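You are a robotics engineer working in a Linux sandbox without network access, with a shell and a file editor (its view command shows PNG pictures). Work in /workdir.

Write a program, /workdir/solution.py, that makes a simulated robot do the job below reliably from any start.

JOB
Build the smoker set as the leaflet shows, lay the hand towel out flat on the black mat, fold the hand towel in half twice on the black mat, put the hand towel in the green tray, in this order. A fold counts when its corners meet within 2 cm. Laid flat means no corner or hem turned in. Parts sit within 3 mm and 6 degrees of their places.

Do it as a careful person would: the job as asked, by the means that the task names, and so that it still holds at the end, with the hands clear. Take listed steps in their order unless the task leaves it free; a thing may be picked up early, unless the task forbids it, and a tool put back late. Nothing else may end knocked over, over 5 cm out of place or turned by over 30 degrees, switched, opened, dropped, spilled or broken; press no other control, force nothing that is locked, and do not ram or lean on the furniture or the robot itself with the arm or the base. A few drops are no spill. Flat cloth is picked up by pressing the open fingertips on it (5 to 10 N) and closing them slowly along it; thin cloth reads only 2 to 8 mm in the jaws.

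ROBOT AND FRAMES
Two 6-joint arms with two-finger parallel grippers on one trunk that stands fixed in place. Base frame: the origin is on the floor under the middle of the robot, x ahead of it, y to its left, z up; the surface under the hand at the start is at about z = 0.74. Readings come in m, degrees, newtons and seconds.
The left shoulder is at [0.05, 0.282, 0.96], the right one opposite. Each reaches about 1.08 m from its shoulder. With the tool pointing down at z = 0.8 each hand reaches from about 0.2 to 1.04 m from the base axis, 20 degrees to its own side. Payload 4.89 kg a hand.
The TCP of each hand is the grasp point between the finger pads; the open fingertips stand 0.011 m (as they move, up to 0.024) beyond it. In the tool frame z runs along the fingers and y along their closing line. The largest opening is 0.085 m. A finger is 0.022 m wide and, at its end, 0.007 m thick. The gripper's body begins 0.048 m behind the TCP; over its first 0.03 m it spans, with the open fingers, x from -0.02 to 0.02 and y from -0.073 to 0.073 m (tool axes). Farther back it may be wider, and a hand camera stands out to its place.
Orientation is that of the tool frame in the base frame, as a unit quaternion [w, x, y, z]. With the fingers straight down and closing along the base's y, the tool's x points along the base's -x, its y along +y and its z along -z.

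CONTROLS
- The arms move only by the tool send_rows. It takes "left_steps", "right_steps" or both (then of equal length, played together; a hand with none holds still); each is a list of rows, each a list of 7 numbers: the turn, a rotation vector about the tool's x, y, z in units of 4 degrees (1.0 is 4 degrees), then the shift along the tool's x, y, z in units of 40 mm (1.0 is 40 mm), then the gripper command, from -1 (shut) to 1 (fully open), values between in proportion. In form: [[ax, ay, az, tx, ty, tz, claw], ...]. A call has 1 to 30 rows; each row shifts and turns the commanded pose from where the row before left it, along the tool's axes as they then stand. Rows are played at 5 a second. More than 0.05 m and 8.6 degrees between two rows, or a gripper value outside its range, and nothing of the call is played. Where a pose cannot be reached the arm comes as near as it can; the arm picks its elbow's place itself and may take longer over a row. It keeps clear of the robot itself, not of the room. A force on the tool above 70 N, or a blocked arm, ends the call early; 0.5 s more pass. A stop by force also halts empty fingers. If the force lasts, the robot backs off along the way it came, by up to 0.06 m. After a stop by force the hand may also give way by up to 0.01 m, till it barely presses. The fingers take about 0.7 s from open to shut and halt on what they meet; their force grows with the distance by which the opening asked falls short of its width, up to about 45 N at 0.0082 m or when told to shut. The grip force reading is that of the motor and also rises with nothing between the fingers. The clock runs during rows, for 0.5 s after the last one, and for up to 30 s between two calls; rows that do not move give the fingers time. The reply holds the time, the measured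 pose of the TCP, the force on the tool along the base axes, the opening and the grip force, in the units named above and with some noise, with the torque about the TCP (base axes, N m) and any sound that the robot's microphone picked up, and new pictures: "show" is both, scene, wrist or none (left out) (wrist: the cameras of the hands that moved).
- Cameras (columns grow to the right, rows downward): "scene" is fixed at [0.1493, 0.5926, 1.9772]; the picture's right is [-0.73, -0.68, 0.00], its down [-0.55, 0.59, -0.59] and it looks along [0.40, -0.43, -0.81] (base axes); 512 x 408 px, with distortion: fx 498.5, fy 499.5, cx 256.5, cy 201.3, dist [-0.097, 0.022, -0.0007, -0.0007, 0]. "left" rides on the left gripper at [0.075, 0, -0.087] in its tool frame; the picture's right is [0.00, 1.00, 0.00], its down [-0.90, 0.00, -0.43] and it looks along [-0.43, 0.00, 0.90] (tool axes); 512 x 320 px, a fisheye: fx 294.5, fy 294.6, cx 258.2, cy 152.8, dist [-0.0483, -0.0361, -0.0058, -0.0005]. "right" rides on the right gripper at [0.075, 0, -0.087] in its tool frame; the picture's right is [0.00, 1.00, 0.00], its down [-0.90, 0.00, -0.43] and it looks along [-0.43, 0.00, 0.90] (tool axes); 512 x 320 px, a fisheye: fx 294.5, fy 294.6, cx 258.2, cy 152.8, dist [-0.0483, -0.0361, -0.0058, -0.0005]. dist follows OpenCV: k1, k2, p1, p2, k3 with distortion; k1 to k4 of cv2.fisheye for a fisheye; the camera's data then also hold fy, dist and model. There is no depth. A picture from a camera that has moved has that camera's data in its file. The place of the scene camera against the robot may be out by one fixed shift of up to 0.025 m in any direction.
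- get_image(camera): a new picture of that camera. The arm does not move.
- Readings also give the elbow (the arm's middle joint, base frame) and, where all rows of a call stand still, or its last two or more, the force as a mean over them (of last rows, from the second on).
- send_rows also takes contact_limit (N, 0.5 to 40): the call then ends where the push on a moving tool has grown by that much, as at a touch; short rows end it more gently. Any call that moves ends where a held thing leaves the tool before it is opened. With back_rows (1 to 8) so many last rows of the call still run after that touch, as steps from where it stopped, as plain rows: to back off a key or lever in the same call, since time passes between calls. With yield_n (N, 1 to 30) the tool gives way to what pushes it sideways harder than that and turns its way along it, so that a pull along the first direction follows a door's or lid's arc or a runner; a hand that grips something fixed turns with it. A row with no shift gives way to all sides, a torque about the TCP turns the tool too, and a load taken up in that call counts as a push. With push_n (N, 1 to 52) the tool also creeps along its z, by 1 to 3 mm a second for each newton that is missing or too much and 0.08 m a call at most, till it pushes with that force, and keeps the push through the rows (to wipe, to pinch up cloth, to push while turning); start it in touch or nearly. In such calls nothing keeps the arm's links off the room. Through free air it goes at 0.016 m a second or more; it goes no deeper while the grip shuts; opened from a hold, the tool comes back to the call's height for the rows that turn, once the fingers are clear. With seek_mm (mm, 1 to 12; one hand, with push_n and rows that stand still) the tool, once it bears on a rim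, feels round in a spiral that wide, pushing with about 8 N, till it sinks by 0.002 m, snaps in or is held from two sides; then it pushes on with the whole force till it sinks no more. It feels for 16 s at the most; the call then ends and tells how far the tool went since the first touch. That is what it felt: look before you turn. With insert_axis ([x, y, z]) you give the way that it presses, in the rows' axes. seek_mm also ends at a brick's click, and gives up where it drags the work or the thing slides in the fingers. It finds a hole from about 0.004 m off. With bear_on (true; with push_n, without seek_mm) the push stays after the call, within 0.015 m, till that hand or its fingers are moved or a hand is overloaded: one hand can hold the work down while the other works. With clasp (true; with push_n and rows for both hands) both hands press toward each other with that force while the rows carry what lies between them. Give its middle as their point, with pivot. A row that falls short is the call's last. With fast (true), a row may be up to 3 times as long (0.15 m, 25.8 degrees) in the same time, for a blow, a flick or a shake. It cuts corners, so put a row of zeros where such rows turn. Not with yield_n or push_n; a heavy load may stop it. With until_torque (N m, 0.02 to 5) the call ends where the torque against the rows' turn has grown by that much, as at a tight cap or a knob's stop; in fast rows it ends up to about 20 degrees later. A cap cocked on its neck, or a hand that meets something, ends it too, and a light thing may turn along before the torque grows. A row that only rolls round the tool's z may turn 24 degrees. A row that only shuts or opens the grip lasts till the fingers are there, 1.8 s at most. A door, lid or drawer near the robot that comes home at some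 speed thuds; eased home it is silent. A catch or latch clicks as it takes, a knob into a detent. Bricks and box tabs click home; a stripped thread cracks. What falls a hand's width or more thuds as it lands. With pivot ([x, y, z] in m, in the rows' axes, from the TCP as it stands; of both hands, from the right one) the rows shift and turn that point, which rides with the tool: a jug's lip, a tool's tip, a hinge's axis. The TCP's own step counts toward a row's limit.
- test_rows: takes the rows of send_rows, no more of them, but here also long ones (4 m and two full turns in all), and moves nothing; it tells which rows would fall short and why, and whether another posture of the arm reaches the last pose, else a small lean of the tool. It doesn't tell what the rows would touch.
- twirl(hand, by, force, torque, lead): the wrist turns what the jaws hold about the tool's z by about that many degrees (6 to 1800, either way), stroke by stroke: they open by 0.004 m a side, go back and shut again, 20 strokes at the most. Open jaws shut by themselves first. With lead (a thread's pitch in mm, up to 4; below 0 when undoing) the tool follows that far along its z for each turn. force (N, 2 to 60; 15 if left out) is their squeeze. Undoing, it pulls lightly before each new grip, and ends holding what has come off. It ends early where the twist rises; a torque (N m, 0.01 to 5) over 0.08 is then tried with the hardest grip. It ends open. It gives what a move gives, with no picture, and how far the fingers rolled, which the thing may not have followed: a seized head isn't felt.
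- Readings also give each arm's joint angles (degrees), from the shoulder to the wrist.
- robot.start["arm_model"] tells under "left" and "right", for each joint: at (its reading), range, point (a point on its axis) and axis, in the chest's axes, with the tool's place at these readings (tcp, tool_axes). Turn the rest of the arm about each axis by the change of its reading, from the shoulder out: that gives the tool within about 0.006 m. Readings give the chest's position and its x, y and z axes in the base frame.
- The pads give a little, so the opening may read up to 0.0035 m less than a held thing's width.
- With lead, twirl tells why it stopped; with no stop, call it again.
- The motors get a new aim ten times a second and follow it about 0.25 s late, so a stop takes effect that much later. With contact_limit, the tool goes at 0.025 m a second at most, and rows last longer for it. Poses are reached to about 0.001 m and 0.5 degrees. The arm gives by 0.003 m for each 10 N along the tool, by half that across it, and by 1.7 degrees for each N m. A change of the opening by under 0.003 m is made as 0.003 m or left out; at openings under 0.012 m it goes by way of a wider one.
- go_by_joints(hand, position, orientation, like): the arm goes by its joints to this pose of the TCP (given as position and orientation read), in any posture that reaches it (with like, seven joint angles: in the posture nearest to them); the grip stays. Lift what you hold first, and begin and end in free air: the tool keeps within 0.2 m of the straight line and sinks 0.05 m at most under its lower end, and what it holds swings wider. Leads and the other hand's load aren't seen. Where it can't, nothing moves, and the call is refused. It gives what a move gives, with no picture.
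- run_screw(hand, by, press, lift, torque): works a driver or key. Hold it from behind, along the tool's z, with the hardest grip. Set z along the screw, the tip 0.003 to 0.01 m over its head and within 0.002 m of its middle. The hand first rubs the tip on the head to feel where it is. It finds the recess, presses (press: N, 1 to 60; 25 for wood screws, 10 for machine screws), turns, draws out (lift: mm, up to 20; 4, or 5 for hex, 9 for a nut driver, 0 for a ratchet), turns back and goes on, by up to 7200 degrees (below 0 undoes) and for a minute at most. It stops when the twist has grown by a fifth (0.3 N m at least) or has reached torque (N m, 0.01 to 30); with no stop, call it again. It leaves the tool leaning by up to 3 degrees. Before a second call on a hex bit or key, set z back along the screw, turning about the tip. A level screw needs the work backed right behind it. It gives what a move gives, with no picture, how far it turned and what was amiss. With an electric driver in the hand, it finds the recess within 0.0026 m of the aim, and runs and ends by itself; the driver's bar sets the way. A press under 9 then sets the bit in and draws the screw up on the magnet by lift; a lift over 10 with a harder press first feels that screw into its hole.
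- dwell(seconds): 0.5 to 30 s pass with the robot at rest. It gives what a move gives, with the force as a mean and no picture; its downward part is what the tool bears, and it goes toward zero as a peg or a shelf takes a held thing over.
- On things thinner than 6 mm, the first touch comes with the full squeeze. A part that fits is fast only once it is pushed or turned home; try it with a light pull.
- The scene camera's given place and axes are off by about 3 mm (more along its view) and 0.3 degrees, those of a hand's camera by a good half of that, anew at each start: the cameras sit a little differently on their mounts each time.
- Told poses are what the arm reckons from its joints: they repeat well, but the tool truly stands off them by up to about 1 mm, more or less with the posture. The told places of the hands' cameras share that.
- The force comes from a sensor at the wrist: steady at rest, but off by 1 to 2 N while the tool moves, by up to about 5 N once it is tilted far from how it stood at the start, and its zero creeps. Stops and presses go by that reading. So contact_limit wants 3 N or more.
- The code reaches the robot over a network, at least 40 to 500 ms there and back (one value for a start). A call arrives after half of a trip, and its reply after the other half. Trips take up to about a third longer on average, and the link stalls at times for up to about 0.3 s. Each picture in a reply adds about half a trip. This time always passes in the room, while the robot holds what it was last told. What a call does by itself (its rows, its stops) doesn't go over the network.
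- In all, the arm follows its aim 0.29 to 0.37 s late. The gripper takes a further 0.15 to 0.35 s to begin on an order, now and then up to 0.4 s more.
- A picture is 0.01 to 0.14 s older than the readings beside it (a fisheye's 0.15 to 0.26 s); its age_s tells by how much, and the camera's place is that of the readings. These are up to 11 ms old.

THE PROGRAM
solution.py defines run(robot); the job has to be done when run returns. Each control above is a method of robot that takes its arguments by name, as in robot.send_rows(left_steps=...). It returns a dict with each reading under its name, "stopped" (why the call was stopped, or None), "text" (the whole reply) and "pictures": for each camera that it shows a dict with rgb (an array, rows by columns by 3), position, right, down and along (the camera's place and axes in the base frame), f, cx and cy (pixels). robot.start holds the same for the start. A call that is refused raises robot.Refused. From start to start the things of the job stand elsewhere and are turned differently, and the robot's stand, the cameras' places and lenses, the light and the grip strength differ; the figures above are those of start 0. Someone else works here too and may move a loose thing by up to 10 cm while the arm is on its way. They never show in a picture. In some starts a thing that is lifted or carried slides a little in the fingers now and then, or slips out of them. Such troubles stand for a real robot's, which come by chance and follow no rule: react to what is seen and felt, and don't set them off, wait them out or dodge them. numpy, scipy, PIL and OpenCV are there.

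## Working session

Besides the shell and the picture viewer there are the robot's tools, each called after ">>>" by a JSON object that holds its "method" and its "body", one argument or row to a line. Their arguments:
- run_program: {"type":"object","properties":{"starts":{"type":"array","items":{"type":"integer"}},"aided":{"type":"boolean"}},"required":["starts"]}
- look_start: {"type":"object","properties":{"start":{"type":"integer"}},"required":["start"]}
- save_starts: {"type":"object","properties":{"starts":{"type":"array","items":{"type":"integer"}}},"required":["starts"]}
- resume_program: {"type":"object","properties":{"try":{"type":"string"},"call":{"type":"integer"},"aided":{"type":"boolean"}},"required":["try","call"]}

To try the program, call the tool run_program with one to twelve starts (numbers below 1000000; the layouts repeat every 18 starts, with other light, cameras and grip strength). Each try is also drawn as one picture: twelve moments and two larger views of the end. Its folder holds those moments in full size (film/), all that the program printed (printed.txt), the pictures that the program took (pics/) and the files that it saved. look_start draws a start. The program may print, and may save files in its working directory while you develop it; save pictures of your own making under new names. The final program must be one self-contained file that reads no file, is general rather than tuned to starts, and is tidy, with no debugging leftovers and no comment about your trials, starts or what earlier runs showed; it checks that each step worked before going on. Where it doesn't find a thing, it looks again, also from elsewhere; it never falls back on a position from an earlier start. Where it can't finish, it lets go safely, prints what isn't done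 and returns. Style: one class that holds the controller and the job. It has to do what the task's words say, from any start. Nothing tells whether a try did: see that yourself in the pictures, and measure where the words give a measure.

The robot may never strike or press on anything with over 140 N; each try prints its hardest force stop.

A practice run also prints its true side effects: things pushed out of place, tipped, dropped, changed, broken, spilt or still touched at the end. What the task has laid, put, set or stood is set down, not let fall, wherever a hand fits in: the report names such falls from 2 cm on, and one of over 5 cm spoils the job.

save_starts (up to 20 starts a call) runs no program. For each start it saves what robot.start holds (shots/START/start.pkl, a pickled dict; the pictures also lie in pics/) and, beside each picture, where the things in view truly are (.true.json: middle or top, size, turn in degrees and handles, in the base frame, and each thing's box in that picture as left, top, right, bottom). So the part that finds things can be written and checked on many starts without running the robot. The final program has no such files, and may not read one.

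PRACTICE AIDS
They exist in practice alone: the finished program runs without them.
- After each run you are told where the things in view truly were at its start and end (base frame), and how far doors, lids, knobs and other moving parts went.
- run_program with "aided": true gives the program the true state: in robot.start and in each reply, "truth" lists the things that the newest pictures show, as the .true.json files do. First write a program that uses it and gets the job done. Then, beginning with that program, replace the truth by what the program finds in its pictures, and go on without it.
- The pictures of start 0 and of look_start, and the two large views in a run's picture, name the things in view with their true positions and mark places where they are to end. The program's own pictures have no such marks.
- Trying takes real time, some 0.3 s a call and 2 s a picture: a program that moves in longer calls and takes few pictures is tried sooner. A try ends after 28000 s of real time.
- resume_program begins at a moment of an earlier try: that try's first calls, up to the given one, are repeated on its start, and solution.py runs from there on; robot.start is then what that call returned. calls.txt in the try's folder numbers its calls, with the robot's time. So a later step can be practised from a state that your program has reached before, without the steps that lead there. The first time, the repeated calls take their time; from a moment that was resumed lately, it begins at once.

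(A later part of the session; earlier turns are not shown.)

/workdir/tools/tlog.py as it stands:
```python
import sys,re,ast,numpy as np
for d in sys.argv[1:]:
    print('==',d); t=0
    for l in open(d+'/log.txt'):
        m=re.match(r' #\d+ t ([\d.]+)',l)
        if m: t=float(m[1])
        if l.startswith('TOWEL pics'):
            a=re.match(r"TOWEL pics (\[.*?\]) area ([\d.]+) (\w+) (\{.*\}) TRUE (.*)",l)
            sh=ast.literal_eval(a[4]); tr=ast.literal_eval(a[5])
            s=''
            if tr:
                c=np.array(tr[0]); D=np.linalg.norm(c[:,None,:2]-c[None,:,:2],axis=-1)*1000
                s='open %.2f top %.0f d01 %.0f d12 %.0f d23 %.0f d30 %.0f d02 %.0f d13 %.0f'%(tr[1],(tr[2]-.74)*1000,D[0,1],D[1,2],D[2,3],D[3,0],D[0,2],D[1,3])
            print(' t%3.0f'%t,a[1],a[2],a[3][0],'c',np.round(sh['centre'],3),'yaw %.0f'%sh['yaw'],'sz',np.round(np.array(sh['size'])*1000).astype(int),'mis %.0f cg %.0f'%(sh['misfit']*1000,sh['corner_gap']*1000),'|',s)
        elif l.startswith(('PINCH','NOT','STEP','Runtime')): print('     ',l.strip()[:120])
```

View /tmp/a.png

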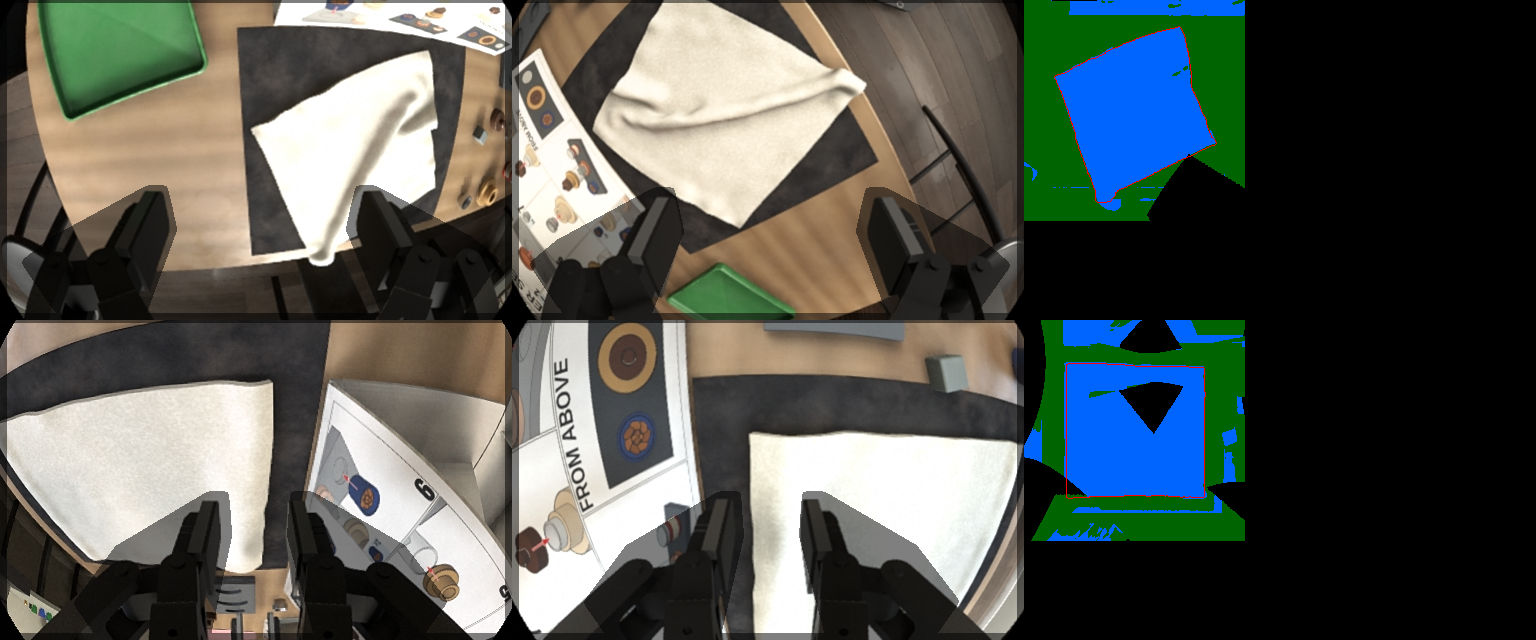

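```bash
cd /workdir && awk '/TOWEL pics \[19/{f=1} f{print} /TOWEL pics \[27/{exit}' runs/007_start5/log.txt | cut -c1-250; for s in 2 3; do python3 tools/tlog.py runs/007_start$s | cut -c1-150; done
```

```text
TOWEL pics [19, 20] area 0.97 True {'centre': [0.6368, 0.1037], 'yaw': 20.331, 'size': [0.2616, 0.2571], 'misfit': 0.0209, 'corner_gap': 0.0122} TRUE ([[0.454, 0.172, 0.749], [0.571, -0.054, 0.747], [0.805, 0.013, 0.745], [0.704, 0.265, 0.745]], 0.87
 #45 t 80.6 19  l [0.7608, 0.2846, 0.99] F[0.1, 0.5, -0.5] g0.0821 r [0.5306, 0.1372, 0.9917] F[0.5, 0.0, 0.0] g0.0825  {'left hand out of reach, approached as far as the arm can': 'row 1 (row 1: joint 6 at its end (1 is at the shoulder); short by 0.
SHORT left [0.7, 0.248, 0.845] 0.161
SHORT right [0.791, 0.023, 0.845] 0.32
 #46 pic left
 #47 pic right
 #48 t 82.3 17  l [0.7612, 0.2852, 0.9892] F[0.4, 0.2, -0.3] g0.0361 r [0.5479, 0.1302, 0.9784] F[0.8, -0.5, 0.2] g0.0365  {'left hand out of reach, approached as far as the arm can': 'row 1 (row 1: joint 6 at its end (1 is at the shoulder); short by
SHORT left [0.7, 0.248, 0.773] 0.228
SHORT right [0.791, 0.023, 0.773] 0.336
 #49 t 85.0 8 {'push_n': 7} l [0.7604, 0.2814, 0.9608] F[0.1, 0.4, -0.3] g0.0 r [0.5485, 0.1297, 0.967] F[0.0, -0.5, 0.0] g0.0   rt4
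 #50 t 86.0 2  l [0.7604, 0.2814, 0.9809] F[0.4, 0.0, -0.6] g0.0 r [0.5489, 0.1297, 0.9869] F[0.3, -0.3, -0.8] g0.0   rt2
PINCH ['left', 'right'] -> [] [0.0, 0.0]
 #51 t 89.5 10  l [0.7604, 0.2818, 1.0607] F[0.2, -0.2, -0.9] g0.035 r [0.5492, 0.1293, 1.0672] F[0.2, 0.1, -0.7] g0.035   rt4
 #52 t 91.0 14  l [0.7596, 0.2827, 1.0613] F[0.7, 0.2, -0.7] g0.0388 r [0.558, 0.1169, 1.0678] F[0.4, 0.2, 0.0] g0.0388  {'left hand out of reach, approached as far as the arm can': 'row 1 (row 1: joint 6 at its end (1 is at the shoulder); short by 0
SHORT left [0.652, 0.217, 1.075] 0.127
SHORT right [0.652, -0.023, 1.075] 0.169
 #53 pic left
 #54 pic right
TOWEL pics [23, 24] area 0.97 True {'centre': [0.6348, 0.1032], 'yaw': 21.0008, 'size': [0.2646, 0.2564], 'misfit': 0.034, 'corner_gap': 0.0156} TRUE ([[0.454, 0.172, 0.749], [0.571, -0.054, 0.747], [0.805, 0.013, 0.745], [0.704, 0.265, 0.745]], 0.87
 #55 t 92.8 19  l [0.7596, 0.2825, 1.0607] F[0.1, 0.5, -0.3] g0.0821 r [0.5737, 0.1105, 1.059] F[0.3, 0.0, -0.4] g0.0825  {'left hand out of reach, approached as far as the arm can': 'row 1 (row 1: joint 6 at its end (1 is at the shoulder); short by 
SHORT left [0.697, 0.247, 0.845] 0.227
SHORT right [0.789, 0.025, 0.845] 0.316
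 #56 pic left
 #57 pic right
 #58 t 94.8 17  l [0.7594, 0.2842, 1.0595] F[0.5, 0.0, -0.7] g0.0361 r [0.5878, 0.1046, 1.0421] F[0.4, 0.1, -0.2] g0.0361  {'left hand out of reach, approached as far as the arm can': 'row 1 (row 1: joint 6 at its end (1 is at the shoulder); short by
SHORT left [0.697, 0.247, 0.773] 0.295
SHORT right [0.789, 0.025, 0.773] 0.345
 #59 t 98.4 8 {'push_n': 7} l [0.7585, 0.2785, 1.0221] F[0.2, 0.0, 0.3] g0.0 r [0.5898, 0.1033, 1.018] F[0.4, -0.1, 0.1] g0.0   rt6
 #60 t 100.3 2  l [0.7587, 0.2786, 1.0421] F[0.1, 0.1, -0.7] g0.0 r [0.5895, 0.1031, 1.0377] F[0.2, -0.2, 0.1] g0.0   rt3
PINCH ['left', 'right'] -> [] [0.0, 0.0]
 #61 t 103.8 10  l [0.7594, 0.2781, 1.1221] F[-0.1, 0.7, -0.3] g0.035 r [0.5892, 0.1029, 1.1178] F[0.6, 0.9, -0.6] g0.035   rt5
 #62 t 105.3 14  l [0.7593, 0.2782, 1.1221] F[-0.1, 0.5, -0.6] g0.0388 r [0.5937, 0.0927, 1.1144] F[0.5, -0.3, 0.4] g0.0388  {'left hand out of reach, approached as far as the arm can': 'row 1 (row 1: joint 6 at its end (1 is at the shoulder); short 
SHORT left [0.652, 0.217, 1.075] 0.132
SHORT right [0.652, -0.023, 1.075] 0.135
 #63 pic left
 #64 pic right
TOWEL pics [27, 28] area 0.98 True {'centre': [0.6282, 0.1011], 'yaw': 18.8721, 'size': [0.2803, 0.2592], 'misfit': 0.0735, 'corner_gap': 0.0342} TRUE ([[0.454, 0.172, 0.749], [0.571, -0.054, 0.747], [0.805, 0.013, 0.745], [0.704, 0.265, 0.745]], 0.8
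== runs/007_start2
 t 16 [12, 13] 0.38 T c [0.683 0.315] yaw -3 sz [154 181] mis 21 cg 28 | open 0.35 top 58 d01 104 d12 55 d23 149 d30 36 d02 140 d13 125
      PINCH ['left'] -> ['left'] [0.0045]
 t 46 [15, 16] 0.60 T c [ 0.803 -0.023] yaw 8 sz [168 255] mis 28 cg 36 | open 0.56 top 35 d01 145 d12 200 d23 116 d30 200 d02 280 d13 188
      PINCH ['left', 'right'] -> ['left', 'right'] [0.0056, 0.0056]
 t 85 [19, 20] 0.52 T c [0.694 0.022] yaw 0 sz [129 330] mis 53 cg 75 | open 0.48 top 23 d01 249 d12 247 d23 260 d30 266 d02 392 d13 23
      PINCH ['left', 'right'] -> ['left', 'right'] [0.0032, 0.0064]
 t128 [23, 24] 0.53 T c [ 0.708 -0.053] yaw 43 sz [138 322] mis 55 cg 78 | open 0.52 top 28 d01 257 d12 254 d23 270 d30 266 d02 390 d13 19
      PINCH ['right'] -> ['right'] [0.0032]
 t158 [26, 27] 0.41 T c [ 0.736 -0.012] yaw 1 sz [196 182] mis 72 cg 37 | open 0.39 top 39 d01 217 d12 249 d23 269 d30 246 d02 222 d13 29
      PINCH ['left', 'right'] -> ['left', 'right'] [0.0067, 0.0029]
 t194 [30, 31] 0.52 T c [ 0.74  -0.033] yaw -0 sz [202 218] mis 71 cg 101 | open 0.50 top 25 d01 243 d12 249 d23 251 d30 256 d02 390 d13 14
      PINCH ['left', 'right'] -> ['left', 'right'] [0.0032, 0.0051]
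 t230 [34, 35] 0.54 T c [ 0.715 -0.054] yaw 40 sz [138 322] mis 54 cg 76 | open 0.51 top 23 d01 258 d12 268 d23 268 d30 271 d02 392 d13 13
      PINCH ['right'] -> ['right'] [0.0029]
 t260 [37, 38] 0.41 T c [ 0.743 -0.015] yaw -3 sz [191 188] mis 72 cg 41 | open 0.40 top 39 d01 230 d12 252 d23 270 d30 259 d02 215 d13 29
      PINCH ['left', 'right'] -> ['left', 'right'] [0.0061, 0.0035]
 t297 [41, 42] 0.50 T c [ 0.741 -0.031] yaw -4 sz [221 198] mis 74 cg 105 | open 0.48 top 31 d01 226 d12 259 d23 250 d30 233 d02 361 d13 11
      PINCH ['left', 'right'] -> ['left', 'right'] [0.0083, 0.0029]
 t334 [45, 46] 0.48 T c [ 0.74  -0.131] yaw 40 sz [132 295] mis 47 cg 66 | open 0.47 top 47 d01 258 d12 234 d23 225 d30 269 d02 390 d13 13
      PINCH ['left'] -> ['left'] [0.0064]
 t361 [48, 49] 0.56 T c [ 0.782 -0.072] yaw 11 sz [130 419] mis 64 cg 72 | open 0.52 top 28 d01 251 d12 253 d23 251 d30 265 d02 386 d13 13
      PINCH ['left', 'right'] -> [] [0.0, 0.0]
 t376 [52, 53] 0.57 T c [ 0.782 -0.072] yaw 11 sz [130 417] mis 65 cg 72 | open 0.52 top 28 d01 251 d12 253 d23 251 d30 265 d02 386 d13 13
      PINCH ['left', 'right'] -> [] [0.0, 0.0]
 t391 [56, 57] 0.57 T c [ 0.782 -0.072] yaw 11 sz [131 415] mis 65 cg 72 | open 0.52 top 28 d01 251 d12 253 d23 251 d30 265 d02 386 d13 13
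      PINCH ['right'] -> [] [0.0]
 t409 [59, 60] 0.54 F c [ 0.796 -0.039] yaw 12 sz [ 96 381] mis 92 cg 53 | open 0.52 top 28 d01 251 d12 253 d23 251 d30 265 d02 386 d13 13
 t411 [61, 62] 0.58 T c [ 0.785 -0.068] yaw 11 sz [128 419] mis 64 cg 70 | open 0.52 top 28 d01 251 d12 253 d23 251 d30 265 d02 386 d13 13
      PINCH ['left', 'right'] -> [] [0.0, 0.0]
      RuntimeError: the towel would not lie flat on the mat
== runs/007_start3
 t 18 [12, 13] 0.39 T c [0.554 0.41 ] yaw 3 sz [152 191] mis 21 cg 30 | open 0.36 top 62 d01 104 d12 72 d23 157 d30 32 d02 151 d13 123
      PINCH ['left'] -> [] [0.0]
 t 48 [15, 16] 0.42 T c [0.554 0.406] yaw 5 sz [155 198] mis 24 cg 34 | open 0.39 top 60 d01 99 d12 98 d23 164 d30 35 d02 165 d13 119
      PINCH ['left'] -> [] [0.0]
 t 74 [18, 19] 0.43 T c [0.556 0.404] yaw 9 sz [155 200] mis 26 cg 35 | open 0.39 top 61 d01 99 d12 103 d23 168 d30 37 d02 171 d13 118
      PINCH ['left'] -> [] [0.0]
 t105 [21, 22] 0.43 T c [0.555 0.402] yaw 8 sz [154 203] mis 28 cg 38 | open 0.40 top 61 d01 99 d12 108 d23 171 d30 38 d02 177 d13 116
      PINCH ['left'] -> ['left'] [0.0033]
 t138 [24, 25] 0.67 F c [0.551 0.286] yaw -3 sz [168 302] mis 46 cg 66 | open 0.63 top 40 d01 132 d12 262 d23 209 d30 168 d02 366 d13 124
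 t142 [26, 27] 0.68 T c [0.552 0.286] yaw 2 sz [173 306] mis 44 cg 62 | open 0.63 top 40 d01 132 d12 262 d23 209 d30 168 d02 366 d13 124
      PINCH ['right'] -> ['right'] [0.004]
 t175 [29, 30] 0.77 T c [0.607 0.123] yaw -20 sz [259 253] mis 61 cg 85 | open 0.72 top 32 d01 172 d12 272 d23 213 d30 181 d02 388 d13 142
      PINCH ['left', 'right'] -> ['left', 'right'] [0.0064, 0.0059]
 t214 [33, 34] 0.85 T c [0.556 0.133] yaw 19 sz [231 275] mis 54 cg 68 | open 0.78 top 21 d01 131 d12 252 d23 265 d30 273 d02 381 d13 222
      PINCH ['left', 'right'] -> ['left', 'right'] [0.0044, 0.0059]
 t250 [37, 38] 1.09 T c [0.598 0.095] yaw -2 sz [273 279] mis 6 cg 7 | open 0.99 top 16 d01 271 d12 275 d23 269 d30 274 d02 379 d13 392
      PINCH ['left', 'right'] -> ['left', 'right'] [0.0029, 0.0029]
 t286 [41, 42] 1.09 T c [0.606 0.096] yaw -1 sz [272 280] mis 5 cg 5 | open 1.00 top 12 d01 276 d12 271 d23 272 d30 275 d02 385 d13 389
      PINCH ['left', 'right'] -> ['left', 'right'] [0.0055, 0.0064]
 t322 [45, 46] 1.08 T c [0.611 0.097] yaw 0 sz [273 277] mis 4 cg 4 | open 0.98 top 14 d01 271 d12 277 d23 275 d30 269 d02 385 d13 387
      PINCH ['left', 'right'] -> ['left', 'right'] [0.004, 0.0064]
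 t358 [49, 50] 1.08 T c [0.606 0.096] yaw 2 sz [273 276] mis 6 cg 7 | open 0.99 top 15 d01 265 d12 277 d23 275 d30 268 d02 383 d13 384
      PINCH ['left', 'right'] -> ['left', 'right'] [0.0064, 0.0033]
 t400 [53, 54] 1.10 T c [0.59  0.097] yaw 1 sz [275 280] mis 3 cg 4 | open 1.00 top 13 d01 273 d12 273 d23 272 d30 278 d02 388 d13 387
      PINCH ['left', 'right'] -> ['left', 'right'] [0.0064, 0.0029]
 t439 [57, 58] 1.02 T c [0.605 0.094] yaw 1 sz [255 278] mis 5 cg 5 | open 0.92 top 29 d01 254 d12 275 d23 241 d30 273 d02 362 d13 376
      PINCH ['left', 'right'] -> ['left', 'right'] [0.0103, 0.0099]
 t462 [61, 62] 0.58 T c [0.534 0.092] yaw 1 sz [145 280] mis 2 cg 4 | open 0.55 top 24 d01 17 d12 275 d23 23 d30 278 d02 275 d13 279
      PINCH ['left'] -> ['left'] [0.0073]
 t490 [64, 65] 0.31 T c [0.532 0.161] yaw 1 sz [144 148] mis 6 cg 9 | open 0.29 top 44 d01 19 d12 19 d23 23 d30 7 d02 28 d13 19
      PINCH ['left'] -> ['left'] [0.0055]
 t532 [67, 68] 0.32 T c [0.771 0.402] yaw 14 sz [143 159] mis 16 cg 19 | open 0.30 top 48 d01 22 d12 34 d23 24 d30 31 d02 53 d13 11
```

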